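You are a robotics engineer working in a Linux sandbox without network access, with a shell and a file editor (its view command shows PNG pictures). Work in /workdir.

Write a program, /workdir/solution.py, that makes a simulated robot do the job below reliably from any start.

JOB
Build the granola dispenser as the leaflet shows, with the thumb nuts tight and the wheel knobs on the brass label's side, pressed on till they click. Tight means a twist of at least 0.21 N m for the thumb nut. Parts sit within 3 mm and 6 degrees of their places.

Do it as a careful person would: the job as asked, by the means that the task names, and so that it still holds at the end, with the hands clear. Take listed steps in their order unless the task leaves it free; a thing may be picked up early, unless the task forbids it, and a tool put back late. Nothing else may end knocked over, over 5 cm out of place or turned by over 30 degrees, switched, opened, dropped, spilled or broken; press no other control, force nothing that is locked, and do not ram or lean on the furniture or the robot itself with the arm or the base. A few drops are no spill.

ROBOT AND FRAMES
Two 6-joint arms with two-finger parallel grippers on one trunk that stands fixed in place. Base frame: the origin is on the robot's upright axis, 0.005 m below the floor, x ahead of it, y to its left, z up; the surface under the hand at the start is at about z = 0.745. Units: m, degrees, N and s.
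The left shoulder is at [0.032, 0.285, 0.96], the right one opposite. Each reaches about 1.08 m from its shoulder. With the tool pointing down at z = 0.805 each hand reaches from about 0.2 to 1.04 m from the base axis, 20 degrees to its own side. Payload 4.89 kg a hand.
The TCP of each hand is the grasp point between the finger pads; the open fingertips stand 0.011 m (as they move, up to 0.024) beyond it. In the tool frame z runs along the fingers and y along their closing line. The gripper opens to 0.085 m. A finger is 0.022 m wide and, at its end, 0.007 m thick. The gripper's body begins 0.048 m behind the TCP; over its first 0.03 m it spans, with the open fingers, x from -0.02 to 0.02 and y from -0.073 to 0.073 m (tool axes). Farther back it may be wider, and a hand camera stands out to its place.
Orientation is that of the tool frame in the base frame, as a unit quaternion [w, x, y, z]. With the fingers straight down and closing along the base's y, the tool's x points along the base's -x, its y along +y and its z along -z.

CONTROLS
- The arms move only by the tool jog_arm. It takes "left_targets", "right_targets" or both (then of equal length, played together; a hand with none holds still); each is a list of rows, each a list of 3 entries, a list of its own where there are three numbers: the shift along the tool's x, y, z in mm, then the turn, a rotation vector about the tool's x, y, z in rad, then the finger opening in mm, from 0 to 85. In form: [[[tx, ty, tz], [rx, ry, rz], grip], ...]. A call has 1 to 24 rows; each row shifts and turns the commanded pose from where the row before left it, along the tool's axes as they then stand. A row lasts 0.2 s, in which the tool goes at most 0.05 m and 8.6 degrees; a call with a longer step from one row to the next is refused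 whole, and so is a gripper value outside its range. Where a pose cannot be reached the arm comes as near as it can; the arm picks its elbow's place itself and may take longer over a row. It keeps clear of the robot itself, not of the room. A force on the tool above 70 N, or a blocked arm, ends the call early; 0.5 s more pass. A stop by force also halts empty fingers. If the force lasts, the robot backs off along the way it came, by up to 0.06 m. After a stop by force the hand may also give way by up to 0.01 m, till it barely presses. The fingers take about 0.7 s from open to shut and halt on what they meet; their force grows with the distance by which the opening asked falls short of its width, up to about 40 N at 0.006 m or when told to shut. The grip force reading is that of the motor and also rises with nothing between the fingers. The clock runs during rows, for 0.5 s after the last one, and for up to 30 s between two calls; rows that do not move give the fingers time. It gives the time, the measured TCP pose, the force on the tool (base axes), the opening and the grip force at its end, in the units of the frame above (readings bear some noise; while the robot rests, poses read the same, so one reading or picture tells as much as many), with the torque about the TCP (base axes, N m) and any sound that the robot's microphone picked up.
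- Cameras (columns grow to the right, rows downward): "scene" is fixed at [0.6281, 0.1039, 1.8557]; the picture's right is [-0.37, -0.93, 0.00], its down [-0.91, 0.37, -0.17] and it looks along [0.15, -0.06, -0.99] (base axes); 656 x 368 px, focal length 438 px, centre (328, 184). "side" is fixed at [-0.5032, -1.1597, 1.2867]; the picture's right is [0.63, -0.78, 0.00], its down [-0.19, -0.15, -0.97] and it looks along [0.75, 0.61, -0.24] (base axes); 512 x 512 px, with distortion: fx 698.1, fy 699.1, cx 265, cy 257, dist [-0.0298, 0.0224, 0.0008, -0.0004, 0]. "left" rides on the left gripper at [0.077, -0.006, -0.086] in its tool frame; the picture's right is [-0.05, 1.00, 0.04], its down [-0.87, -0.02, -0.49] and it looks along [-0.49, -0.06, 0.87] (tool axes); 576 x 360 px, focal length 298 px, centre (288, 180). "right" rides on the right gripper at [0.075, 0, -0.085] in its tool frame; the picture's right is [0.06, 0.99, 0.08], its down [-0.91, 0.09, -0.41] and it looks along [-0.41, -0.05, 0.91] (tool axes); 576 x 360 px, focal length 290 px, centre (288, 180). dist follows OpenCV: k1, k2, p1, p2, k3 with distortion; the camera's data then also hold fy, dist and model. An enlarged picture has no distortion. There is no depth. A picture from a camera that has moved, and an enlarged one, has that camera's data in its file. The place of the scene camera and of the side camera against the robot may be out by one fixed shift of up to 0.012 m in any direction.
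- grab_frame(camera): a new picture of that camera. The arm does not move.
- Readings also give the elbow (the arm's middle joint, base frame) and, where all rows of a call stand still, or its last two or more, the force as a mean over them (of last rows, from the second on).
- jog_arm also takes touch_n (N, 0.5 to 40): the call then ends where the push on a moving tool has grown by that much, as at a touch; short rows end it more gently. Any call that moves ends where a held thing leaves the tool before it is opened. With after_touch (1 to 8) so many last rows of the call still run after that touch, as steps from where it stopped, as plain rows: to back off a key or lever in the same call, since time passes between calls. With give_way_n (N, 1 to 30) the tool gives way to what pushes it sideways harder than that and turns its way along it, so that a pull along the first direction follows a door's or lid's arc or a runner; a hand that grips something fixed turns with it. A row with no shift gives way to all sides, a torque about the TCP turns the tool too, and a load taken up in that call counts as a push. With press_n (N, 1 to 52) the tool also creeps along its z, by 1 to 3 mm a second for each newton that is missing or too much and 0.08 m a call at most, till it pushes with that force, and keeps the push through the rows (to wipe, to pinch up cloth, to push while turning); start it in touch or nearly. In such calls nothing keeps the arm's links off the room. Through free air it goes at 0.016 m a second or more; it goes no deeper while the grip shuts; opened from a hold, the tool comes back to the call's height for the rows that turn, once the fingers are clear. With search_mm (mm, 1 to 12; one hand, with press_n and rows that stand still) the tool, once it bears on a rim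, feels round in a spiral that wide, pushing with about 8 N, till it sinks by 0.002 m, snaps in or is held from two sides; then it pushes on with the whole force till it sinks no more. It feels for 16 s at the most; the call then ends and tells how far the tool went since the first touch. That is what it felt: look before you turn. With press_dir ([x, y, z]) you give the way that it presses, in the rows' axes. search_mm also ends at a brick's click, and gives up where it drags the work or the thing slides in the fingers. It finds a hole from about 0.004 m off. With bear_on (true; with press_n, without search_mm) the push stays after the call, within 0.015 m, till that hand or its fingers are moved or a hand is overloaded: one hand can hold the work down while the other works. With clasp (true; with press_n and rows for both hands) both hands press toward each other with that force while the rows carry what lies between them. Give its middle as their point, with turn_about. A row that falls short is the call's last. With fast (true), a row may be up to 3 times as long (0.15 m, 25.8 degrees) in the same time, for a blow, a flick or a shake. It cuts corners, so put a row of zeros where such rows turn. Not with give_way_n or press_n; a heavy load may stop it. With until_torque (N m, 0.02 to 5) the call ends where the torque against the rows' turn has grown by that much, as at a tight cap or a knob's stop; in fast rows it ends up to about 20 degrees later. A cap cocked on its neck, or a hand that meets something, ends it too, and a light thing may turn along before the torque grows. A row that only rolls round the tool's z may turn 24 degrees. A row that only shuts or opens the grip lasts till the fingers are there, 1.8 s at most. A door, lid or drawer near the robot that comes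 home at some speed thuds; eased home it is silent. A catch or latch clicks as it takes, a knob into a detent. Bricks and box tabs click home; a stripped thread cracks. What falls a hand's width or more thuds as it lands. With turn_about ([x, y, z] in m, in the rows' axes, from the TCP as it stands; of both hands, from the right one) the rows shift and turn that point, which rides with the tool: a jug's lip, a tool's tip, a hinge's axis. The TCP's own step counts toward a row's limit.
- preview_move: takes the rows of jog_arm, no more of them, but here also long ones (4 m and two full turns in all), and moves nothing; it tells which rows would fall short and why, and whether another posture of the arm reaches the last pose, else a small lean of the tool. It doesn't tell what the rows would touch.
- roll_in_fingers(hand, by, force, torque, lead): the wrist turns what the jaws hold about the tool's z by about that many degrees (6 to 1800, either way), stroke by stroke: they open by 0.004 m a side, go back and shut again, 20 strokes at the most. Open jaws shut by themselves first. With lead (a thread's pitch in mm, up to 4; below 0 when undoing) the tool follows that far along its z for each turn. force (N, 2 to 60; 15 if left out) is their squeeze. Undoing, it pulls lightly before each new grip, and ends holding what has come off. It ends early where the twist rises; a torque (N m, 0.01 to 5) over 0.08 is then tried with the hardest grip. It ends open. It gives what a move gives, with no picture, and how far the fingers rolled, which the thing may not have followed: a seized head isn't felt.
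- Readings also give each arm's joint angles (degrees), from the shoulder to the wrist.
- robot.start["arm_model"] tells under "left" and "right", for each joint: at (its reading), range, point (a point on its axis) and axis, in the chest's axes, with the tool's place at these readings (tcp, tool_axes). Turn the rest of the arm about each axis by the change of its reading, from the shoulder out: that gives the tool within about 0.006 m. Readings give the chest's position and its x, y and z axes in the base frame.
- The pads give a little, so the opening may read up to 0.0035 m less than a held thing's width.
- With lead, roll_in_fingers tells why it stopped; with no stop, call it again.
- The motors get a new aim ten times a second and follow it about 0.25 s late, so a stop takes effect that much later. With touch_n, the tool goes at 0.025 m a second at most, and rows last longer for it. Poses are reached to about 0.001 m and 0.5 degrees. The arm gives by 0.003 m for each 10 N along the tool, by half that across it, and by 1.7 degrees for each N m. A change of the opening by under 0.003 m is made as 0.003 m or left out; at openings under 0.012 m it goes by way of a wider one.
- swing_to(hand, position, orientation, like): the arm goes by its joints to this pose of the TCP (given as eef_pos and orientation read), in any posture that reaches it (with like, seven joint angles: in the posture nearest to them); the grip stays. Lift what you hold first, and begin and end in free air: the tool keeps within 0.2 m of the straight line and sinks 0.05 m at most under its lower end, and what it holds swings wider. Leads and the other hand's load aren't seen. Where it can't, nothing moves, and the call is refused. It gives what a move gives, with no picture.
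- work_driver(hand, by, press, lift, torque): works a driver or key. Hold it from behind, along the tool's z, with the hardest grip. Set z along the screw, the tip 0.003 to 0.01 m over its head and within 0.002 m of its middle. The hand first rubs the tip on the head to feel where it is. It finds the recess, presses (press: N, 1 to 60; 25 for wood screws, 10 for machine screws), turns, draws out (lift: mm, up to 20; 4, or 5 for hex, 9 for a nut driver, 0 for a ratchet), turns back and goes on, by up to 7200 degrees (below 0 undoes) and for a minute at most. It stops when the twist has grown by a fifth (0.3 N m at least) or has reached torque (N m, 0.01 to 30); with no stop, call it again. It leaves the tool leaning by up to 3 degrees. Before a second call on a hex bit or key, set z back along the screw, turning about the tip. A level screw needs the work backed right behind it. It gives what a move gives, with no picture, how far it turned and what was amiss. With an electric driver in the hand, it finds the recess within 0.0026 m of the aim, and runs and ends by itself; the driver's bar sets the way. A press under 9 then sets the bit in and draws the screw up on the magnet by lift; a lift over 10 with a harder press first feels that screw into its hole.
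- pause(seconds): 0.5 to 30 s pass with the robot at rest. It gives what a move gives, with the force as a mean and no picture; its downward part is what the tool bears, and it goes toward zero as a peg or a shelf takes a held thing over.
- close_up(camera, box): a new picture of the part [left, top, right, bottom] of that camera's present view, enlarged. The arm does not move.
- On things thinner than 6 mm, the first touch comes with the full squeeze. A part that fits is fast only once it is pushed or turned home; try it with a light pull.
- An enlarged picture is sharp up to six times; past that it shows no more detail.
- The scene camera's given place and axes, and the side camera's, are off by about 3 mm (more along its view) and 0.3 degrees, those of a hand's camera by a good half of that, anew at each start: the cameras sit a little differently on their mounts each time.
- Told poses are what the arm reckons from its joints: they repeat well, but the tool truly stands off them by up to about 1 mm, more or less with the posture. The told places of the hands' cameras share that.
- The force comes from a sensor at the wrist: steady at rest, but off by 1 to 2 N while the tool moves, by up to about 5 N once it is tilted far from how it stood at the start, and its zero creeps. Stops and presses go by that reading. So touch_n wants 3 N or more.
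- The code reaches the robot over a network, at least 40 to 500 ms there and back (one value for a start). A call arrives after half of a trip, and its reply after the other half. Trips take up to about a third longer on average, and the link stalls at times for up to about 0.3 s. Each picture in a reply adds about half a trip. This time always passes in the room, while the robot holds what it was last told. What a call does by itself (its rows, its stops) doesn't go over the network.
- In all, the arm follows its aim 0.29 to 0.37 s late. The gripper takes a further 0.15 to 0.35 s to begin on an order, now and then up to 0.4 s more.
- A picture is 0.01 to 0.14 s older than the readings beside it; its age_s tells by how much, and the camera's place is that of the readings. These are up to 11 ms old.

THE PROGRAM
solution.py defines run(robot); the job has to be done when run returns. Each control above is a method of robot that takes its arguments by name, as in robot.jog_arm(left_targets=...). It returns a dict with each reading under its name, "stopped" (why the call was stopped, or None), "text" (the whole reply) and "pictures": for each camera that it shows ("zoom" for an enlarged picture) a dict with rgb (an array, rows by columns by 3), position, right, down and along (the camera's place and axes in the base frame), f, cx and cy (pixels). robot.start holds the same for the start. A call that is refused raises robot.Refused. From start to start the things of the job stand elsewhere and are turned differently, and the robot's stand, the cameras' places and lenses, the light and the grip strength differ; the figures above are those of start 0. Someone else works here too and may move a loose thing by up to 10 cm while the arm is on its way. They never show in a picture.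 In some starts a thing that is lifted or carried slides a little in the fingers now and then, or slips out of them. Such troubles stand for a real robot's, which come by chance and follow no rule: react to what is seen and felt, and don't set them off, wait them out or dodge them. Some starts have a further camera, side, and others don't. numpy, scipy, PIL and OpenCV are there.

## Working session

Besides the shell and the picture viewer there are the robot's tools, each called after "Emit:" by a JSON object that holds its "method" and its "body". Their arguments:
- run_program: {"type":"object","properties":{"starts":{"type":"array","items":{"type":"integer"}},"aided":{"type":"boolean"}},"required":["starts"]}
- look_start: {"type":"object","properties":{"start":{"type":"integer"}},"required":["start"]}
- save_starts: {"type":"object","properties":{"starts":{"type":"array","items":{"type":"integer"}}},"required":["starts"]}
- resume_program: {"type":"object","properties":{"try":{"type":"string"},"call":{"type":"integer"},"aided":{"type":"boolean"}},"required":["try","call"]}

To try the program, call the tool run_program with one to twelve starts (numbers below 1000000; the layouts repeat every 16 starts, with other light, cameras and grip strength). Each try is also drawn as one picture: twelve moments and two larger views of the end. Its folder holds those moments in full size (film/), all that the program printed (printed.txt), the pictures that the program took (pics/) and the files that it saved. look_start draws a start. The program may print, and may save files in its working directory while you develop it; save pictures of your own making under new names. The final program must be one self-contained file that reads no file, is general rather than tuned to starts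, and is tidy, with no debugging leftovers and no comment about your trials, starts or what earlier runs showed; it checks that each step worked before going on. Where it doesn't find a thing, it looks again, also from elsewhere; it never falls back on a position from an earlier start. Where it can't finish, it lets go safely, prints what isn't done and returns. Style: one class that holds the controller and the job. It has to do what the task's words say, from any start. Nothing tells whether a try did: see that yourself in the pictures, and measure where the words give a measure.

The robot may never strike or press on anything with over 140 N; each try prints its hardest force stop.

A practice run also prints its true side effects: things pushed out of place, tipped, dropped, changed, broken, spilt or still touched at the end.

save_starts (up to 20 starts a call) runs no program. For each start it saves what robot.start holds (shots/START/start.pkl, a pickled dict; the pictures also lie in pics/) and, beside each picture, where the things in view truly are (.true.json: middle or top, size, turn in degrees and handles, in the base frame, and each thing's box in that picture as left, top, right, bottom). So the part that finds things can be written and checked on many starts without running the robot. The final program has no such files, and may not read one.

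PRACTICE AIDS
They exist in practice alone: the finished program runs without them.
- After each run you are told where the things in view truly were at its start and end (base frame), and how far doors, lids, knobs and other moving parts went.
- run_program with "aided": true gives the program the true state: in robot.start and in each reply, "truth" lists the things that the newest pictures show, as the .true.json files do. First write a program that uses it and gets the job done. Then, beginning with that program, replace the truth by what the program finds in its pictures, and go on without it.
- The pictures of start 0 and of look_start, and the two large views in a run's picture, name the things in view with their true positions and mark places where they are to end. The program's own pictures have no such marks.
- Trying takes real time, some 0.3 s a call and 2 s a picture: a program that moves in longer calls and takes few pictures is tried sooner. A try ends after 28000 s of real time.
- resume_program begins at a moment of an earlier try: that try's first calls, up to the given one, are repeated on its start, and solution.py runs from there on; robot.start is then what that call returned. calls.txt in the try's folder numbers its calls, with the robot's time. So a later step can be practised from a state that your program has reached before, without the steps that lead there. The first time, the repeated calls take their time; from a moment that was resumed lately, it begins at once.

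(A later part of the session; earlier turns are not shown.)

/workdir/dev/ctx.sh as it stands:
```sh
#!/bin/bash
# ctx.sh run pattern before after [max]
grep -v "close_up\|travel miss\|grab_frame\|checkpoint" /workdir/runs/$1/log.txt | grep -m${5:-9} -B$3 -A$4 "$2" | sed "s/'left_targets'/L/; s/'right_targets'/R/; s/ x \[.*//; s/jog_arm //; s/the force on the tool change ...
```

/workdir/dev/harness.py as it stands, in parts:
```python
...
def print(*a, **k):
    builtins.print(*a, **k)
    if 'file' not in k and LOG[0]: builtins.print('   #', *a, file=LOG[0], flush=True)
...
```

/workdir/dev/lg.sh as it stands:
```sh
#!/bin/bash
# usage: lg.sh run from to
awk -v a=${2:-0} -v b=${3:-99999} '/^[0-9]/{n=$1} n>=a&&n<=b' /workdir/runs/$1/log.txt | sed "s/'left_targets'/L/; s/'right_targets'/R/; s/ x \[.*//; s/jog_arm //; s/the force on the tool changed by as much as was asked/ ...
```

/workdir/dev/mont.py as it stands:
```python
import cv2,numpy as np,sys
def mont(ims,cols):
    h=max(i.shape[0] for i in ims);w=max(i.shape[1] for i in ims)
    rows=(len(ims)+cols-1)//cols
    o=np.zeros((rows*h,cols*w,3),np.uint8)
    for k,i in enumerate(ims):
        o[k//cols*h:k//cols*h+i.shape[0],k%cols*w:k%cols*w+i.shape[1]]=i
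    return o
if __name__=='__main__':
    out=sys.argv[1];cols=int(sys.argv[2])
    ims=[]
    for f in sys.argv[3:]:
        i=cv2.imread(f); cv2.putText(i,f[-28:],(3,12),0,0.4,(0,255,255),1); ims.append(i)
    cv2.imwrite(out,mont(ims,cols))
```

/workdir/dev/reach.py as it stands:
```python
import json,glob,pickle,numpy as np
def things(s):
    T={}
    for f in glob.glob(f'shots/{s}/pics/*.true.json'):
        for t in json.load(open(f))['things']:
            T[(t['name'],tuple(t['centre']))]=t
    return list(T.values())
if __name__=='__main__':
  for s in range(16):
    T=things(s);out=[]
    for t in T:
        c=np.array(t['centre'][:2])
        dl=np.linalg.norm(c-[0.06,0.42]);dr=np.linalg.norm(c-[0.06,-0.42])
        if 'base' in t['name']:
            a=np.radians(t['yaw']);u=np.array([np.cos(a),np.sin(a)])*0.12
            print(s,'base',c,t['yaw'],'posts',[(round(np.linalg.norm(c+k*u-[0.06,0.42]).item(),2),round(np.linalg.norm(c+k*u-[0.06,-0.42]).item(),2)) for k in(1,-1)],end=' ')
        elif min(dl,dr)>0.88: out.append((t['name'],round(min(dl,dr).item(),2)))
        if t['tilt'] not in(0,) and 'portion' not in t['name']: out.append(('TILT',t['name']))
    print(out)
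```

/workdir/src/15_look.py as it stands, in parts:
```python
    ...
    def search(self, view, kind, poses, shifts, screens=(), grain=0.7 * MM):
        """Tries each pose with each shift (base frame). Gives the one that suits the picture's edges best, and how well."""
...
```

```bash
cd /workdir && W=220 dev/lg.sh 024_start58 236 330 | grep -v "travel miss" | cut -c1-220
```

```text
236 close_up right, box: [228, 145, 367, 232]}  4.14 times; it has an f, cx and cy of its own
   # fit wheel [236] share 0.62 [815.6 -18.1 848.0 | 0.03 10.02 -100.33]
   # look wheel moved [-3.6 -0.4 0.5 | -0.03 0.00 0.18]
   # result [-3.4 -0.4 1.1 | -0.00 10.00 0.19]
   # STEP add (wheel, 1) True 741.9 cpu 68
   # checkpoint 236 add (wheel, 1)
   # plan cost 3.03 right tilt 60 w 0.032 knob direct True
237 {R: 24} 750.1 r [0.8256, -0.4607, 0.8487] F[1.6, 2.8, 2.1] M[-0.5, 0.0, 0.22] w0.0469 g0.1 
238 {R: 4} 751.6 r [0.8256, -0.4607, 0.8] F[1.4, 2.5, 2.2] M[-0.49, 0.01, 0.18] w0.0469 g0.1 
239 close_up right, box: [228, 150, 368, 237]}  4.11 times; it has an f, cx and cy of its own
   # fit knob [239] share 0.97 [804.5 -388.8 733.9 | 0.00 -0.00 -75.00]
   # look knob moved [1.2 -1.3 -1.0 | 0.00 -0.00 0.00]
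240 {R: 3} 753.0 r [0.8168, -0.4331, 0.7817] F[1.3, 2.4, 1.7] M[-0.41, 0.02, 0.16] w0.0469 g0.2 
241 {R: 11, touch_n: 5} 756.0 r [0.8066, -0.3951, 0.7593] F[1.8, 2.2, 2.5] M[-0.5, 0.02, 0.22] w0.0469 g0.0 
242 close_up right, box: [196, 219, 390, 340]}  2.97 times; it has an f, cx and cy of its own
   # fit knob [242] share 0.95 [804.4 -388.8 733.8 | 0.00 -0.00 -75.00]
   # look knob moved [-0.0 -0.1 -0.1 | 0.00 -0.00 0.00]
243 {R: 2} 757.8 r [0.8067, -0.3952, 0.7593] F[2.0, 2.5, 2.7] M[-0.52, 0.03, 0.24] w0.0317 g45.8 
   # width 0.0317 0.03209443860036784
244 {R: 24} 761.8 r [0.8097, -0.3526, 0.9809] F[1.2, 2.0, 1.7] M[-0.41, 0.02, 0.17] w0.0 g33.9 heard: thud | stopped in row 12: the held thing left the tool; the commanded pose is now the measured one
   # Trying again: the knob slipped out of the fingers.
245 {R: 24} 767.2 r [0.2702, -0.7404, 1.0801] F[0.1, -0.2, 0.5] M[0.05, 0.0, -0.01] w0.0 g34.2 
246 {R: 1} 768.1 r [0.2704, -0.7404, 1.0801] F[0.3, -0.3, 0.5] M[0.05, 0.03, -0.01] w0.0 g34.6 
247 grab_frame scene}  taken
248 close_up scene, box: [0, 184, 164, 276]}  4.00 times; it has an f, cx and cy of its own
249 close_up scene, box: [0, 276, 164, 368]}  4.00 times; it has an f, cx and cy of its own
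250 close_up scene, box: [164, 0, 328, 92]}  4.00 times; it has an f, cx and cy of its own
251 close_up scene, box: [164, 92, 328, 184]}  4.00 times; it has an f, cx and cy of its own
252 close_up scene, box: [164, 184, 328, 276]}  4.00 times; it has an f, cx and cy of its own
253 close_up scene, box: [164, 276, 328, 368]}  4.00 times; it has an f, cx and cy of its own
254 close_up scene, box: [328, 0, 492, 92]}  4.00 times; it has an f, cx and cy of its own
255 close_up scene, box: [328, 92, 492, 184]}  4.00 times; it has an f, cx and cy of its own
256 close_up scene, box: [328, 184, 492, 276]}  4.00 times; it has an f, cx and cy of its own
257 close_up scene, box: [328, 276, 492, 368]}  4.00 times; it has an f, cx and cy of its own
258 close_up scene, box: [492, 0, 656, 92]}  4.00 times; it has an f, cx and cy of its own
259 close_up scene, box: [492, 92, 656, 184]}  4.00 times; it has an f, cx and cy of its own
   # spot knob 0.58
   # plan cost 4.21 left tilt 60 w 0.032 knob direct True
260 {L: 24} 777.2 l [0.7332, 0.4102, 0.9424] F[-0.6, 3.1, 2.5] M[-0.54, -0.02, -0.06] w0.0465 g0.0 
261 {L: 11} 780.0 l [0.7529, 0.251, 0.8007] F[0.5, 2.4, 2.5] M[-0.43, 0.12, 0.0] w0.0469 g0.0 
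262 close_up left, box: [195, 119, 328, 202]}  4.33 times; it has an f, cx and cy of its own
   # fit knob [262] share 0.98 [773.2 324.8 734.8 | 0.00 -0.00 -105.00]
   # look knob moved [-1.0 1.4 -0.1 | -0.00 -0.00 0.00]
263 {L: 3} 781.5 l [0.7611, 0.2809, 0.7826] F[0.8, 2.9, 1.9] M[-0.38, 0.12, 0.01] w0.0469 g0.1 
264 {L: 11, touch_n: 5} 784.3 l [0.7717, 0.3193, 0.7605] F[0.2, 2.2, 2.1] M[-0.36, 0.07, -0.02] w0.0465 g0.1 
265 close_up left, box: [171, 181, 350, 293]}  3.21 times; it has an f, cx and cy of its own
   # fit knob [265] share 0.96 [773.2 324.9 734.6 | 0.00 -0.00 -105.00]
   # look knob moved [-0.1 0.0 -0.1 | -0.00 -0.00 0.00]
266 {L: 2} 786.1 l [0.7717, 0.3191, 0.7605] F[0.3, 2.2, 2.2] M[-0.37, 0.07, -0.02] w0.032 g46.2 
   # width 0.032 0.03209443860036784
267 {L: 24} 792.2 l [0.8423, 0.1576, 0.8944] F[-0.1, -0.2, 0.0] M[0.05, -0.03, 0.03] w0.032 g45.6 
268 {L: 2} 793.2 l [0.8422, 0.1575, 0.8943] F[0.3, 0.2, 0.2] M[0.0, 0.02, 0.0] w0.032 g45.9 
269 close_up left, box: [0, 50, 284, 228]}  2.02 times; it has an f, cx and cy of its own
   # fit chute [269] share 0.89 [833.2 73.3 801.7 | 0.02 0.02 -100.46]
   # look chute moved [-0.2 0.3 -0.3 | 0.00 -0.00 0.06]
270 close_up left, box: [184, 179, 339, 277]}  3.67 times; it has an f, cx and cy of its own
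   # fit knob [270] share 0.18 [867.8 152.6 886.7 | -136.03 -89.88 125.30]
   # fit knob [270] share 0.95 [867.9 152.5 888.1 | -154.87 -89.80 144.15]
   # in hand change [-1.5 0.0 -0.2 | -0.00 -0.09 -0.00]
271 {L: 12} 796.7 l [0.7427, 0.0896, 0.8523] F[0.4, -0.4, -1.2] M[0.06, -0.04, 0.04] w0.032 g46.3 
272 {L: 4} 798.2 l [0.763, 0.0863, 0.8525] F[0.1, -0.3, -1.1] M[0.04, -0.09, 0.03] w0.032 g45.9 
   # miss [-0.6 -0.1 0.4 | 0.01 0.22 -0.23]
273 {L: 2} 799.2 l [0.7636, 0.0853, 0.8525] F[0.4, -0.4, -1.1] M[0.05, -0.05, 0.05] w0.032 g45.9 
   # miss [0.1 0.7 -0.0 | -0.01 -0.15 0.27]
274 {L: 2} 800.3 l [0.7644, 0.0862, 0.8526] F[-0.2, -0.2, -1.3] M[0.02, -0.13, 0.02] w0.032 g45.8 
   # miss [0.7 -0.3 -0.2 | -0.01 -0.15 0.27]
275 {L: 2} 801.4 l [0.763, 0.0861, 0.8526] F[-0.3, -0.3, -0.7] M[0.07, -0.11, 0.04] w0.032 g46.6 
276 {L: 3} 802.7 l [0.7631, 0.0861, 0.8526] F[-0.1, -0.2, -0.6] M[0.04, -0.07, 0.02] w0.032 g46.0 
277 {L: 9, touch_n: 4} 805.0 l [0.7788, 0.0832, 0.8528] F[0.8, 0.1, -0.3] M[0.04, 0.11, 0.0] w0.032 g45.9 stopped in row 9: TOUCH (line)
   # thread 0 0 [0.1 0.4 -0.1 | -0.19 -0.22 89.88]
278 {L: 1} 805.8 l [0.7783, 0.0839, 0.8528] F[1.0, -0.4, -0.9] M[0.07, 0.03, 0.03] w0.032 g45.7 
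279 {L: 2} 807.3 l [0.7775, 0.0834, 0.8528] F[1.7, -0.2, -0.5] M[0.04, 0.15, 0.01] w0.0465 g0.1 
280 {L: 8} 809.6 l [0.7389, 0.0905, 0.9213] F[1.1, -0.6, -1.2] M[0.08, 0.03, 0.03] w0.0465 g0.1 
   # result [0.0 0.0 0.0 | 0.00 0.00 90.00]
281 {L: 18} 814.0 l [0.8193, 0.0757, 0.9481] F[-0.7, -0.6, 0.7] M[0.09, -0.1, 0.02] w0.0851 g0.1 
282 close_up left, box: [189, 86, 386, 209]}  2.92 times; it has an f, cx and cy of its own
   # fit chute [282] share 0.95 [833.5 73.7 802.1 | 0.02 0.01 -100.52]
   # look chute moved [-0.5 0.2 0.5 | -0.00 -0.01 -0.05]
283 {L: 5} 815.9 l [0.8189, 0.0766, 0.9086] F[-0.9, -0.1, 0.7] M[0.03, -0.13, 0.0] w0.0851 g0.0 
284 {L: 10, touch_n: 4} 818.5 l [0.8188, 0.0763, 0.8686] F[0.1, -0.2, 0.8] M[0.04, 0.02, 0.01] w0.0851 g0.1 
285 {L: 5} 825.0 l [0.818, 0.0764, 0.8706] F[-3.7, 0.4, 5.3] M[0.15, 0.26, 0.04] w0.0713 g46.2 heard: snap
   # squeeze 0.0713 0.07079655573610553 1
286 {L: 2} 827.3 l [0.8172, 0.0767, 0.8708] F[-0.5, 0.4, 0.3] M[-0.04, -0.08, 0.01] w0.0851 g0.0 
287 {L: 8} 829.6 l [0.8186, 0.0762, 0.9482] F[-1.0, -0.1, 0.7] M[0.04, -0.12, 0.0] w0.0851 g0.0 
   # STEP fit_knob (knob, -1) True 829.6 cpu 74
   # checkpoint 287 fit_knob (knob, -1)
   # plan cost 3.6 left tilt 45 w 0.032 knob direct True
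288 {L: 24} 836.4 l [0.7957, -0.148, 0.9742] F[0.8, -0.8, -0.7] M[0.07, 0.01, 0.02] w0.0465 g0.1 
289 {L: 17} 840.5 l [0.753, -0.2185, 0.8196] F[1.0, -0.8, -2.3] M[-0.09, -0.11, 0.02] w0.0465 g0.1 
290 close_up left, box: [198, 111, 333, 195]}  4.27 times; it has an f, cx and cy of its own
   # fit knob [290] share 0.54 [781.4 -273.0 734.7 | 0.00 0.00 120.00]
   # look knob moved [3.9 2.7 -0.1 | -0.00 0.00 0.00]
291 {L: 3} 842.0 l [0.7613, -0.2376, 0.7947] F[0.9, 0.2, -1.8] M[-0.15, -0.08, -0.05] w0.0465 g0.1 
292 {L: 11, touch_n: 5} 845.0 l [0.7764, -0.2651, 0.7626] F[1.3, -0.5, -1.6] M[-0.08, -0.06, -0.03] w0.0465 g0.1 
293 close_up left, box: [176, 168, 346, 275]}  3.37 times; it has an f, cx and cy of its own
   # fit knob [293] share 0.53 [782.4 -274.6 734.8 | 0.00 -0.00 120.00]
   # look knob moved [-1.9 -0.1 0.0 | 0.00 -0.00 0.00]
294 {L: 1, touch_n: 5} 846.1 l [0.7784, -0.2672, 0.7624] F[0.8, -0.5, -1.3] M[-0.05, -0.07, 0.0] w0.0465 g0.0 
295 {L: 2} 847.5 l [0.7783, -0.2673, 0.7625] F[0.8, -0.6, -1.0] M[-0.02, -0.07, 0.01] w0.032 g45.0 
   # width 0.032 0.03209443860036784
296 {L: 24} 853.5 l [0.7023, -0.1216, 0.8958] F[1.6, -0.2, -1.1] M[0.07, 0.0, 0.02] w0.032 g45.2 
297 close_up left, box: [339, 120, 503, 223]}  3.50 times; it has an f, cx and cy of its own
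   # fit chute [297] share 0.92 [816.5 -21.6 802.4 | 0.03 0.02 -100.83]
   # look chute moved [0.5 0.6 0.3 | 0.01 0.00 -0.31]
298 close_up left, box: [196, 177, 328, 259]}  4.36 times; it has an f, cx and cy of its own
   # fit knob [298] share 0.37 [730.5 -126.8 886.7 | 79.23 -89.78 -89.96]
   # fit knob [298] share 0.90 [741.6 -128.9 883.5 | 63.10 -89.74 -73.85]
   # in hand change [-6.2 0.1 10.8 | 0.01 0.08 0.02]
299 {L: 9} 856.4 l [0.7125, -0.0017, 0.8592] F[1.2, 0.1, -0.8] M[0.03, -0.01, 0.0] w0.0314 g45.9 
300 {L: 4} 857.8 l [0.7337, -0.0054, 0.8592] F[1.6, 0.1, -1.0] M[0.0, 0.01, -0.01] w0.0314 g45.9 
   # miss [0.2 -0.5 -0.2 | -0.00 0.26 0.24]
301 {L: 2} 858.9 l [0.7336, -0.0054, 0.8592] F[1.5, 0.2, -1.0] M[0.01, -0.01, -0.02] w0.0314 g46.4 
302 {L: 3} 860.2 l [0.7336, -0.0054, 0.8592] F[1.7, 0.1, -1.3] M[0.01, 0.0, -0.03] w0.0314 g46.3 
303 {L: 9, touch_n: 4} 862.6 l [0.7494, -0.0089, 0.8586] F[0.3, 0.1, -1.0] M[0.04, -0.05, 0.01] w0.0314 g45.4 stopped in row 9: TOUCH (line)
   # thread 0 0 [-0.1 -0.4 -1.1 | 0.17 -0.26 90.17]
304 {L: 1} 863.6 l [0.748, -0.0089, 0.8587] F[0.6, -0.1, -1.7] M[0.02, -0.16, 0.03] w0.0314 g46.0 
305 {L: 2} 865.1 l [0.7479, -0.0091, 0.8589] F[0.6, 0.0, -1.1] M[0.02, -0.09, 0.01] w0.0459 g0.0 
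306 {L: 8} 867.4 l [0.6931, 0.002, 0.9145] F[1.1, -0.3, -1.2] M[0.05, -0.08, 0.02] w0.0459 g0.0 
   # result [-0.0 0.0 0.0 | 0.00 0.00 90.00]
307 {L: 19} 871.9 l [0.8023, -0.0193, 0.949] F[-0.7, -0.3, 0.4] M[0.05, -0.1, 0.0] w0.0848 g0.0 
308 close_up left, box: [189, 85, 386, 208]}  2.92 times; it has an f, cx and cy of its own
   # fit chute [308] share 0.91 [816.4 -21.3 802.2 | 0.03 0.02 -100.52]
   # look chute moved [-0.3 -0.1 -0.2 | -0.00 -0.01 0.31]
309 {L: 5} 873.9 l [0.8014, -0.0184, 0.9088] F[-0.4, 0.0, 1.3] M[0.02, -0.06, 0.02] w0.0848 g0.0 
   # miss [-0.2 0.6 -0.0 | 0.12 -0.16 -0.03]
310 {L: 2} 874.9 l [0.8014, -0.0184, 0.9089] F[-0.5, 0.1, 1.4] M[-0.01, -0.06, 0.01] w0.0848 g0.1 
   # miss [-0.2 0.6 0.1 | 0.12 -0.16 -0.03]
311 {L: 2} 876.0 l [0.8021, -0.0192, 0.9089] F[-0.5, 0.0, 0.8] M[0.01, -0.06, 0.01] w0.0848 g0.0 
   # miss [0.5 -0.2 0.1 | -0.25 0.28 -0.03]
312 {L: 2} 877.1 l [0.802, -0.0194, 0.9087] F[-0.6, -0.1, 0.6] M[0.01, -0.07, 0.01] w0.0848 g0.1 
313 {L: 10, touch_n: 4} 879.7 l [0.8023, -0.019, 0.8684] F[0.0, -0.3, 1.3] M[0.05, 0.01, 0.0] w0.0848 g0.0 
314 {L: 5} 882.0 l [0.8055, -0.0192, 0.8731] F[6.4, -2.0, 6.2] M[-0.02, -0.39, 0.01] w0.0561 g5.2 
   # squeeze 0.0561 0.07079655573610553 0
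315 {L: 2} 884.1 l [0.8056, -0.0192, 0.8733] F[-0.1, 0.4, 0.9] M[-0.05, -0.01, 0.01] w0.0851 g0.1 
316 {L: 8} 886.4 l [0.802, -0.0185, 0.949] F[-0.2, 0.0, 0.3] M[0.01, -0.02, 0.0] w0.0851 g0.0 
317 {L: 3} 887.7 l [0.8044, -0.0195, 0.9336] F[-0.1, 0.5, 1.2] M[-0.06, 0.0, 0.02] w0.0851 g0.0 
318 close_up left, box: [179, 90, 391, 222]}  2.72 times; it has an f, cx and cy of its own
   # fit chute [318] share 0.94 [815.2 -20.7 802.2 | 0.03 0.01 -100.54]
   # look chute moved [-0.4 -1.3 -0.0 | -0.00 -0.01 -0.02]
319 {L: 5} 889.6 l [0.8031, -0.0179, 0.8934] F[0.1, -0.8, 0.8] M[0.12, 0.02, 0.01] w0.0851 g0.1 
   # miss [-0.5 -0.4 -0.4 | -0.10 0.10 -0.01]
320 {L: 2} 890.7 l [0.8022, -0.0185, 0.8935] F[-0.4, 0.4, 0.6] M[-0.05, -0.06, 0.01] w0.0851 g0.1 
   # miss [0.2 0.4 -0.3 | 0.19 -0.25 -0.01]
321 {L: 2} 891.8 l [0.8022, -0.0185, 0.8936] F[-0.3, 0.6, 0.8] M[-0.07, -0.05, 0.01] w0.0851 g0.0 
   # miss [0.2 0.4 -0.2 | 0.19 -0.25 -0.01]
322 {L: 2} 892.8 l [0.8031, -0.018, 0.8938] F[-0.7, 0.0, 0.7] M[0.02, -0.09, -0.01] w0.0851 g0.1 
323 {L: 11, touch_n: 4} 895.7 l [0.8029, -0.0182, 0.8542] F[-0.8, 0.8, 1.6] M[-0.1, -0.11, 0.02] w0.0851 g0.1 
324 {L: 5} 898.0 l [0.8038, -0.0182, 0.856] F[2.7, -0.1, 3.7] M[-0.02, -0.05, 0.0] w0.0653 g39.2 
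   # squeeze 0.0653 0.07646028019499398 0
325 {L: 2} 899.5 l [0.8033, -0.0188, 0.854] F[-0.7, -0.3, 0.4] M[0.05, -0.09, 0.02] w0.0851 g0.0 
326 {L: 8} 901.7 l [0.8028, -0.0185, 0.9346] F[-0.4, -0.7, 0.9] M[0.1, -0.05, 0.01] w0.0851 g0.0 
   # Trying again: the knob doesnt click.
327 {L: 24} 907.2 l [0.5516, 0.7004, 1.1073] F[-0.6, -0.2, 1.2] M[0.06, -0.08, 0.01] w0.0851 g0.0 
328 {L: 15} 910.9 l [0.2698, 0.7387, 1.0791] F[-0.2, -0.1, 0.8] M[0.05, -0.03, 0.01] w0.0851 g0.1 
329 grab_frame scene}  taken
330 close_up scene, box: [0, 184, 164, 276]}  4.00 times; it has an f, cx and cy of its own
```

```bash
cd /workdir/runs/024_start58 && ls f_029* f_030* f_031* && python3 ../../dev/mont.py /tmp/m58.png 3 f_0290* f_0293* f_0297* f_0298* f_0308* f_0318* f_0282*
```

```text
f_0290_069_knob.jpg
f_0293_070_knob.jpg
f_0297_071_chute.jpg
f_0298_072_knob.jpg
f_0298_073_knob.jpg
f_0308_074_chute.jpg
f_0318_075_chute.jpg
```

View /tmp/m58.png

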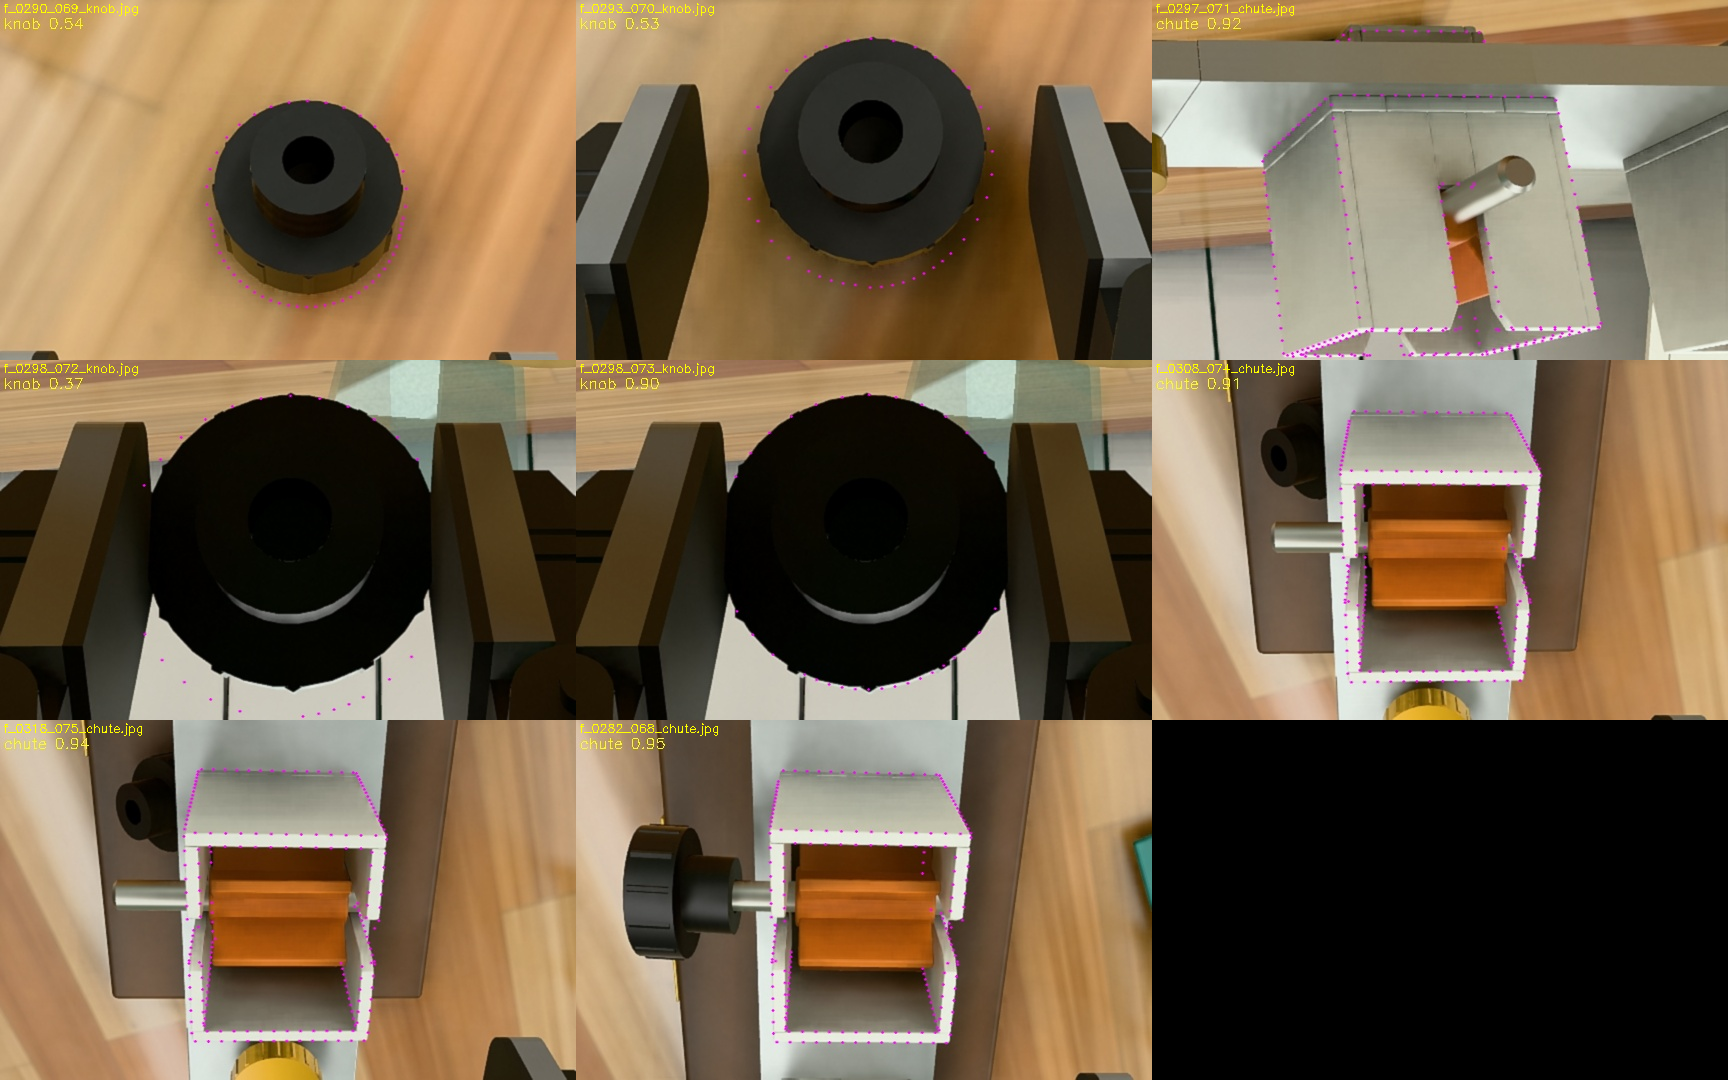

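```bash
cd /workdir && W=200 dev/ctx.sh 024_start63 "# squeeze" 7 16 2 | tail -42; for r in runs/02[124]_*; do grep -H -B1 "slipped out" $r/log.txt | grep -v "^--" | sed "s/runs\///; s/\/log.txt//; s/jog_arm //; s/ M\[[^]]*\]//; s/; the comm.*//; s/the held thing left the tool//; s/Trying again://" | cut -c1-170; done
```

```text
   # squeeze 0.0751 0.07489721972220924 1
284 {L: 2} 964.5 l [0.8042, -0.0216, 0.8831] F[0.8, 0.8, 0.9] w0.0853 g0.0 
285 {L: 8} 966.9 l [0.8071, -0.0073, 0.9589] F[0.4, 0.9, 0.4] w0.0853 g0.1 
   # STEP fit_knob (knob, -1) True 966.9 cpu 76
   # plan cost 3.32 left tilt 60 w 0.034 knob direct True
286 {L: 24} 974.0 l [0.7036, -0.2693, 0.9832] F[1.5, 0.7, 0.6] w0.0481 g0.1 
287 {L: 14} 977.6 l [0.6596, -0.2985, 0.8043] F[1.3, 1.0, 0.7] w0.0481 g0.2 
   # fit knob [288] share 0.98 [659.0 -375.1 738.7 | 0.00 0.00 90.00]
   # look knob moved [-1.2 -0.4 0.2 | 0.00 0.00 -0.00]
289 {L: 3} 979.3 l [0.6583, -0.3301, 0.7868] F[1.4, 1.4, 1.0] w0.0481 g0.1 
290 {L: 11, touch_n: 5} 982.4 l [0.6583, -0.3692, 0.764] F[1.5, 0.9, 0.7] w0.0481 g0.0 
   # fit knob [291] share 0.95 [659.0 -374.9 738.5 | 0.00 0.00 90.00]
   # look knob moved [0.2 -0.0 -0.2 | -0.00 0.00 0.00]
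292 {L: 2} 985.3 l [0.6584, -0.3691, 0.7642] F[1.5, 1.1, 1.0] w0.0328 g42.8 
   # width 0.0328 0.03395340627406819
293 {L: 24} 991.6 l [0.8002, -0.2104, 0.9116] F[1.4, 0.0, 1.4] w0.0328 g43.1 
294 {L: 3} 993.0 l [0.7999, -0.2108, 0.9034] F[2.1, 0.9, 1.9] w0.0328 g43.4 
--
   # result [-0.0 0.0 0.0 | 0.00 0.00 90.00]
310 {L: 18} 1019.5 l [0.7997, -0.0961, 0.9563] F[1.1, 1.0, 1.1] w0.0853 g0.0 
   # fit chute [311] share 0.94 [814.0 -126.7 810.3 | -0.00 0.01 85.61]
   # look chute moved [-0.6 -0.9 0.2 | 0.00 0.00 0.30]
312 {L: 5} 1021.8 l [0.7996, -0.1108, 0.919] F[0.7, 1.0, 1.2] w0.0853 g0.1 
313 {L: 10, touch_n: 4} 1024.7 l [0.7993, -0.1242, 0.882] F[0.5, 0.8, 1.4] w0.0853 g0.0 
314 {L: 5} 1031.3 l [0.7971, -0.124, 0.8845] F[-4.0, 2.1, 6.0] w0.0751 g43.8 
   # squeeze 0.0751 0.07489721972220924 0
315 {L: 2} 1033.6 l [0.7968, -0.1242, 0.8856] F[1.0, 1.2, 0.7] w0.0853 g0.1 
316 {L: 8} 1036.1 l [0.8012, -0.0974, 0.9566] F[1.2, 0.9, 0.2] w0.0853 g0.1 
317 {L: 3} 1037.6 l [0.8029, -0.0949, 0.9408] F[1.0, 1.1, 1.1] w0.0853 g0.1 
   # fit chute [318] share 0.93 [813.0 -125.8 810.2 | -0.00 0.01 85.86]
   # look chute moved [0.8 1.1 -0.1 | 0.00 0.00 0.25]
319 {L: 5} 1039.9 l [0.8005, -0.1087, 0.9028] F[1.1, 0.7, 1.0] w0.0853 g0.1 
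320 {L: 10, touch_n: 4} 1042.4 l [0.799, -0.1181, 0.8775] F[1.1, 0.8, 1.2] w0.0853 g0.1 stopped in row 9: TOUCH
321 {L: 8} 1044.8 l [0.8021, -0.0908, 0.952] F[1.3, 0.7, 0.8] w0.0853 g0.0 
   # Trying again: the knob doesnt click.
322 {L: 24} 1050.5 l [0.6075, 0.6677, 1.1064] F[0.9, 0.2, 1.0] w0.0853 g0.0 
323 {L: 17} 1054.7 l [0.2689, 0.7393, 1.0761] F[1.0, 1.0, 0.7] w0.0853 g0.1 
324 {L: 3} 1056.2 l [0.2694, 0.7401, 1.0799] F[0.8, 0.7, 0.9] w0.0853 g0.1 
340 {R: 24} 1066.3 r [0.7786, -0.3637, 1.0221] F[-0.4, 0.5, -0.4] w0.0832 g0.1 
341 {R: 9} 1069.0 r [0.7964, -0.1238, 0.9585] F[-0.2, 0.3, -0.1] w0.0832 g0.0 
   # fit chute [342] share 0.94 [813.3 -125.9 809.9 | 0.00 0.01 86.28]
   # look chute moved [-0.0 -0.4 -0.3 | 0.01 0.00 0.42]
022_start1-197 {'left_targets': 24} 662.7 l [0.8575, 0.0535, 0.9342] F[-0.4, 0.2, 0.1] w0.0 g29.8 stopped in row 20 (left hand): 
022_start1:   #  the nut slipped out of the fingers.
022_start12-255 {'right_targets': 17} 551.8 r [0.7981, -0.0062, 0.8548] F[-0.8, 0.5, 0.6] w0.0 g11.2 stopped in row 5 (right hand): 
022_start12:   #  the dish slipped out of the fingers.
022_start12-552 {'right_targets': 21} 1130.2 r [0.7347, -0.1993, 0.8752] F[-0.9, 1.0, 0.2] w0.0112 g1.7 stopped in row 5 (right hand): 
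022_start12:   # Not clear of the work: the dish slipped out of the fingers.
022_start2-450 {'left_targets': 15} 1184.1 l [0.7647, 0.4189, 0.9759] F[-0.3, -0.1, -0.8] w0.0 g35.7 heard: thud | stopped in row 9 (left hand): 
022_start2:   #  the lid slipped out of the fingers.
024_start49-404 {'right_targets': 23} 1249.1 r [0.8751, -0.1658, 1.0577] F[-0.6, -0.8, -0.9] w0.0 g18.9 heard: thud | stopped in row 17 (right hand): 
024_start49:   #  the lid slipped out of the fingers.
024_start54-241 {'left_targets': 24} 743.0 l [0.6542, -0.2024, 0.9644] F[0.8, 0.0, -1.8] w0.0 g34.7 heard: thud | stopped in row 8 (left hand): 
024_start54:   #  the knob slipped out of the fingers.
024_start58-101 {'left_targets': 21} 185.4 l [0.8038, 0.331, 0.9255] F[-0.7, 1.2, 0.3] w0.0 g36.6 heard: thud | stopped in row 12 (left hand): 
024_start58:   #  the nut slipped out of the fingers.
024_start58-244 {'right_targets': 24} 761.8 r [0.8097, -0.3526, 0.9809] F[1.2, 2.0, 1.7] w0.0 g33.9 heard: thud | stopped in row 12 (right hand): 
024_start58:   #  the knob slipped out of the fingers.
024_start59-50 {'left_targets': 24} 114.5 l [0.6873, 0.4854, 0.8657] F[0.4, 0.4, -0.2] w0.0 g22.3 heard: thud | stopped in row 9 (left hand): 
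024_start59:   #  the dish slipped out of the fingers.
024_start59-363 {'right_targets': 24} 1084.7 r [0.8039, -0.2642, 0.989] F[-1.7, -0.4, -1.2] w0.0285 g0.0 heard: thud | stopped in row 16 (right hand): 
024_start59:   #  the lid slipped out of the fingers.
```

```bash
cd /workdir/runs/024_start63 && python3 ../../dev/mont.py /tmp/m63.png 3 f_0311* f_0318* f_0342* && cd /workdir && cat dev/off.py dev/kin.py && cat shots/0/pics/*scene*.true.json | head -c 1500; grep -h "snap" runs/0[01]*/log.txt | cut -c1-200 | head -20
```

```text
"""offline access to the program's code and a run's pictures"""
import glob, json, re, sys
src = ''.join(open(f).read() for f in sorted(glob.glob('/workdir/src/*.py'))) + open('/workdir/dev/harness.py').read()
exec(compile(src, 'prog', 'exec'))
class FakeRobot:
    start = {}; Refused = Exception
def load(ck):
    import os; cwd = os.getcwd(); os.makedirs('/tmp/off', exist_ok=True); st = open(ck).read(); os.chdir('/tmp/off')
    d = Dev(FakeRobot(), st); LOG[0] = None; os.chdir(cwd); d.__class__ = DispenserBuilder
    return d
def pic_files(run):
    calls = [l.split() for l in open(run + '/log.txt') if re.match(r'\d+ (close_up|grab_frame)', l)]
    files = sorted(f for f in glob.glob(run + '/pics/*.png') if not f.split('/')[-1].startswith('000'))
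    return {int(c[0]): (c[3].strip("',}"), f) for c, f in zip(calls[::-1], files[::-1])}
def picture(f):
    p = json.load(open(f[:-4] + '.json')); p['rgb'] = cv2.imread(f)[:, :, ::-1]; return p
def survey(run):
    S = pickle.load(open(run + '/survey.pkl', 'rb')); d = load(sorted(glob.glob(run + '/ck*'))[0]); d.from_truth(S['truth'])
    V = {k: SimpleNamespace(**dict(v, levels={}, image=cv2.imdecode(v['image'], 1).astype(np.float32))) for k, v in S['views'].items()}
    return d, V
def bgr(im): return np.clip(im[:, :, ::-1], 0, 255).astype(np.uint8).copy()
sys.path.insert(0, '/workdir/dev')
from mont import mont
DispenserBuilder.from_truth = Dev.from_truth
exec(open('/workdir/dev/off.py').read())
from reach import things
cv2.setNumThreads(1)
OUT=[]
def note(*a):
    if a[0]=='plan cost': OUT.append(f"{a[2][0]}{a[4]}:{a[1]:.1f}{'' if a[-1] else 'S'}")
    if a[0]=='draw': OUT.append('DRAW '+a[1]+' %.3f>%.3f t%d'%a[2:])
def print(*a,**k): OUT.append('!!'+' '.join(map(str,a)))
class Kin(DispenserBuilder):
    def __init__(self,s):
        st=pickle.load(open(f'shots/{s}/start.pkl','rb')); r=FakeRobot(); r.start=st; r.Refused=KeyboardInterrupt
        self.P={}; self.J={}; self.W={h:0.085 for h in HANDS}; self.state=st
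        for h in HANDS: self.P[h]=DispenserBuilder.tool(self,h); self.J[h]=DispenserBuilder.joints(self,h)
        super().__init__(r); self.from_truth(things(s)); self.rows=0; self.want=0
        self.bounds=ConvexHull(np.concatenate([carry(self.sized(t.pose),self.corners[t.kind]) for t in self.things])[:,:2]).equations
        L=SimpleNamespace(kind='leaflet',pose=None,side=None,lost=True); self.find(self.view('scene',st['pictures']['scene']),L); self.things.append(L); L.lost=False
    def tool(self,h): return self.P[h]
    def joints(self,h): return self.J[h]
    def width(self,h): return self.W[h]
    def jog(self,h,poses,still=0,**o):
        for p in poses:
            j=arm_joints(h,p); self.rows+=1
            if j is None:
                if 'IK' not in OUT[-1:]: OUT.append('IK')
            else: self.J[h]=j
            self.P[h]=self.aim[h]=p
        self.W[h]=self.opening[h] or self.want
        if self.opening[h]==0.055: self.snaps+=1
        return dict(stopped=None,text='')
    def pick(self,t,g): self.want=g.hold.width; super().pick(t,g)
    def look_at(self,h,t,*a):
        lens=self.lenses[h]
        v=SimpleNamespace(pose=self.tool(h)@self.mount[h],f=lens['f'],centre=np.array([lens['cx'],lens['cy']]),size=np.array([576,360]),screens=[(finger_screen(self.width(h)),self.tool(h))])
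        n=len(self.outline(v,t.kind,self.sized(t.pose),self.screens(t))[0])
        if n<45: OUT.append(f'({t.kind} {n}pts)')
        return True
    def look_in_hand(self,h): pass
    def insert(self,h,seat): self.advance(h,seat,self.short(h,seat)); return True
    slip_on=insert
    def screw_on(self,h,seat):
        self.insert(h,seat); j=self.J[h].copy(); m=1
        for a in range(-170,171,20):
            j[5]=a; b=arm_balls(h,j,0.04)[32:]; m=min(m,self.room_around(b,self.standing()))
        if m<0.03: OUT.append('sweep %.3f'%m)
        return True
    def set_down(self,h,pose):
        t=self.held[h]; self.travel(h,shift(z=0.025)@pose@inv(t.in_hand)); self.advance(h,shift(),0.025); self.release(h,pose)
if __name__=='__main__':
  for s in eval(sys.argv[1]):
    k=Kin(s); t0=time.time(); OUT.clear()
    for h in HANDS: k.park(h)
    for st in k.steps():
        if not st[0].startswith('sec'): OUT.append('|'+st[0].replace('first ','')[:2])
        try:
            for _ in range(4):
                if st[1](*st[2:]): break
            else: OUT.append('LOOP'); break
        except RuntimeError as e: OUT.append('FAIL '+str(e)); break
    builtins.print(s,' '.join(OUT),'rows',k.rows,'t',round(time.time()-t0),flush=True)
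{"time_s": 0.0, "things": [{"name": "granola dispenser base", "centre": [0.87, -0.111, 0.795], "size": [0.276, 0.133, 0.101], "yaw": 166.0, "tilt": 0, "foot_top_z": [0.745, 0.846], "box": [338, 83, 404, 196]}, {"name": "bridge plate", "centre": [0.654, -0.132, 0.75], "size": [0.267, 0.055, 0.009], "yaw": -108.0, "tilt": 0, "foot_top_z": [0.745, 0.754], "box": [357, 200, 464, 228]}, {"name": "crumb dish", "centre": [0.775, 0.147, 0.753], "size": [0.079, 0.055, 0.015], "yaw": -113.0, "tilt": 0, "foot_top_z": [0.745, 0.76], "box": [275, 200, 307, 222]}, {"name": "granola chute", "centre": [1.089, 0.275, 0.781], "size": [0.051, 0.041, 0.071], "yaw": 21.0, "tilt": 0, "foot_top_z": [0.745, 0.816], "box": [183, 99, 213, 130]}, {"name": "portion wheel", "centre": [0.838, 0.241, 0.763], "size": [0.039, 0.036, 0.065], "yaw": -118.0, "tilt": 90, "foot_top_z": [0.745, 0.781], "box": [239, 189, 256, 214]}, {"name": "granola hopper", "centre": [1.011, 0.121, 0.8], "size": [0.088, 0.055, 0.111], "yaw": 37.0, "tilt": 0, "foot_top_z": [0.745, 0.856], "box": [240, 94, 286, 139]}, {"name": "hopper lid", "centre": [0.801, -0.488, 0.758], "size": [0.09, 0.056, 0.025], "yaw": -43.0, "tilt": 0, "foot_top_z": [0.745, 0.77], "box": [496, 93, 526, 131]}, {"name": "crumb dish", "centre": [0.753, -0.276, 0.753], "size": [0.079, 0.055, 0.015], "yaw": -79.0, "tilt": 0, "foot_top_z": [0.745, 0.76], "box": [427, 141, 465, 175]}, {"name": "granola chute", "centre": [0.573, -0.447, 0.781], "size": [0.051, 0.0
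```

View /tmp/m63.png

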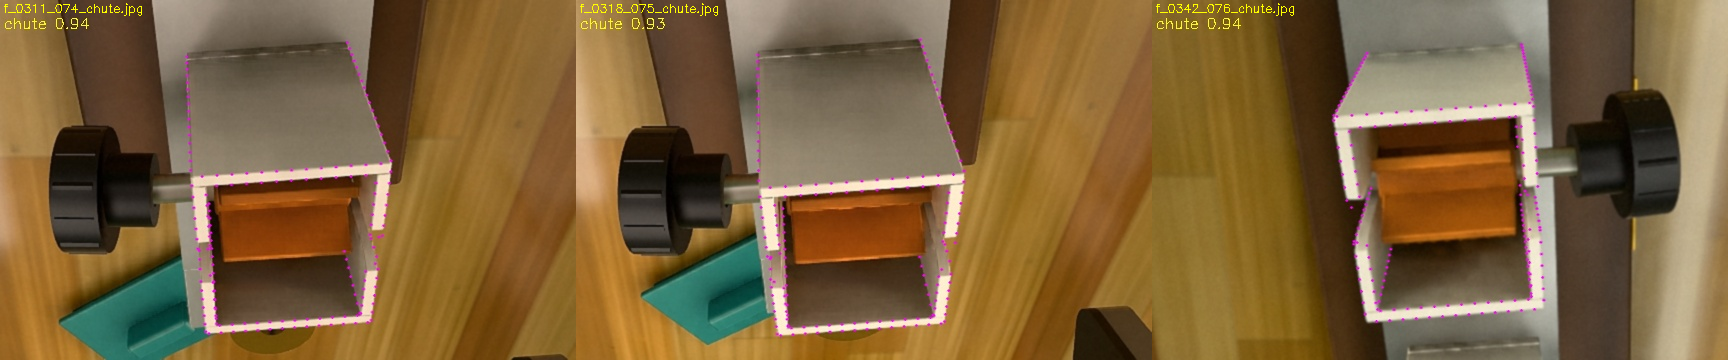

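```bash
cd /workdir && grep -n "squeeze\|TOUCH\|changed by as much\|heard\|Trying" runs/024_start63/log.txt | awk -F: '$1>480' | sed "s/jog_arm //; s/ M\[[^]]*\]//; s/the force on.*/TOUCH/" | cut -c1-170 | tail -24; python3 - <<'E'
import re,glob
for f in sorted(glob.glob('/workdir/runs/02[24]_*/log.txt')):
    L=open(f).read().split('\n'); out=[]
    for i,l in enumerate(L):
        if '# squeeze' in l:
            a,b=L[i-2],L[i-1]
            p=lambda s:[float(x) for x in re.search(r' [lr] \[([^]]*)\]',s).group(1).split(',')]
            w=l.split()
            out.append(f"{(float(w[2])-float(w[3]))*1000:+.1f}/{'S' if 'snap' in b else 's' if 'snap' in L[i+1] else '-'}/dz{(p(b)[2]-p(a)[2])*1000:.1f}/g{re.search(r' g([0-9.]+)',b).group(1)}/{float(w[3])*1000:.0f}")
    print(f.split('/')[-2],' '.join(out[:5]))
E
```

```text
590:   # squeeze 0.0751 0.07489721972220924 1
635:306 {'left_targets': 9, 'touch_n': 4} 1009.9 l [0.7571, -0.1215, 0.8635] F[0.6, 0.4, 1.7] w0.0328 g42.9 stopped in row 9 (left hand): TOUCH
649:   # squeeze 0.0751 0.07489721972220924 0
658:320 {'left_targets': 10, 'touch_n': 4} 1042.4 l [0.799, -0.1181, 0.8775] F[1.1, 0.8, 1.2] w0.0853 g0.1 stopped in row 9 (left hand): TOUCH
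660:   # Trying again: the knob doesn't click.
694:348 {'right_targets': 5} 1080.2 r [0.8026, -0.1252, 0.8839] F[10.8, 0.3, 8.9] w0.0577 g7.5 heard: thud
695:   # squeeze 0.0577 0.07489721972220924 0
712:   # squeeze 0.0689 0.08088899729998597 0
715:   # Trying again: the knob doesn't click.
749:   # squeeze 0.0572 0.07489721972220924 0
766:   # squeeze 0.0689 0.08088899729998597 0
769:   # Trying again: the knob doesn't click.
797:   # squeeze 0.0572 0.07489721972220924 0
814:   # squeeze 0.0689 0.08088899729998597 0
817:   # Trying again: the knob doesn't click.
851:   # squeeze 0.0572 0.07489721972220924 0
866:   # squeeze 0.0689 0.08088899729998597 0
869:   # Trying again: the knob doesn't click.
898:   # squeeze 0.0572 0.07489721972220924 0
915:   # squeeze 0.0689 0.08088899729998597 0
918:   # Trying again: the knob doesn't click.
952:   # squeeze 0.0572 0.07489721972220924 0
969:   # squeeze 0.0689 0.08088899729998597 0
972:   # Trying again: the knob doesn't click.
022_start0 
022_start1 
022_start12 
022_start15 
022_start2 +0.4/S/dz2.9/g49.9/72 +0.4/S/dz2.8/g50.1/72
022_start3 
022_start4 +0.6/S/dz1.7/g46.0/72 +0.6/S/dz1.7/g45.5/72
022_start5 +1.1/S/dz2.0/g47.9/73 +0.8/S/dz2.6/g47.7/73
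022_start6 
022_start7 
022_start8 +0.2/S/dz2.7/g45.7/70 +0.2/-/dz2.5/g45.8/70 -0.3/S/dz1.1/g46.5/76
022_start9 
024_start48 
024_start49 +0.2/S/dz2.3/g46.2/74 +0.4/S/dz2.3/g45.9/74
024_start51 +0.5/S/dz2.9/g38.2/74 +0.5/S/dz2.4/g38.3/74
024_start54 
024_start55 +0.5/S/dz1.9/g42.8/72 +0.5/S/dz1.6/g43.2/72
024_start57 +0.5/S/dz2.4/g51.6/74 +0.5/S/dz2.6/g51.4/74
024_start58 +0.5/S/dz2.0/g46.2/71 -14.7/-/dz4.7/g5.2/71 -11.2/-/dz1.8/g39.2/76 -14.7/-/dz4.8/g5.8/71 -11.2/-/dz1.3/g39.1/76
024_start59 +0.6/S/dz1.9/g43.7/74 +0.3/S/dz2.2/g43.9/74
024_start60 +0.2/S/dz2.8/g42.3/70 +0.6/S/dz1.8/g43.0/70
024_start61 +0.6/S/dz2.7/g51.4/71 +0.2/s/dz3.2/g51.9/71
024_start62 +0.3/S/dz3.0/g51.2/74 +0.3/S/dz2.7/g50.9/74
024_start63 +0.2/S/dz2.2/g44.1/75 +0.2/-/dz2.5/g43.8/75 -17.2/-/dz5.0/g7.5/75 -12.0/-/dz2.6/g43.4/81 -17.7/-/dz6.3/g8.0/75
```

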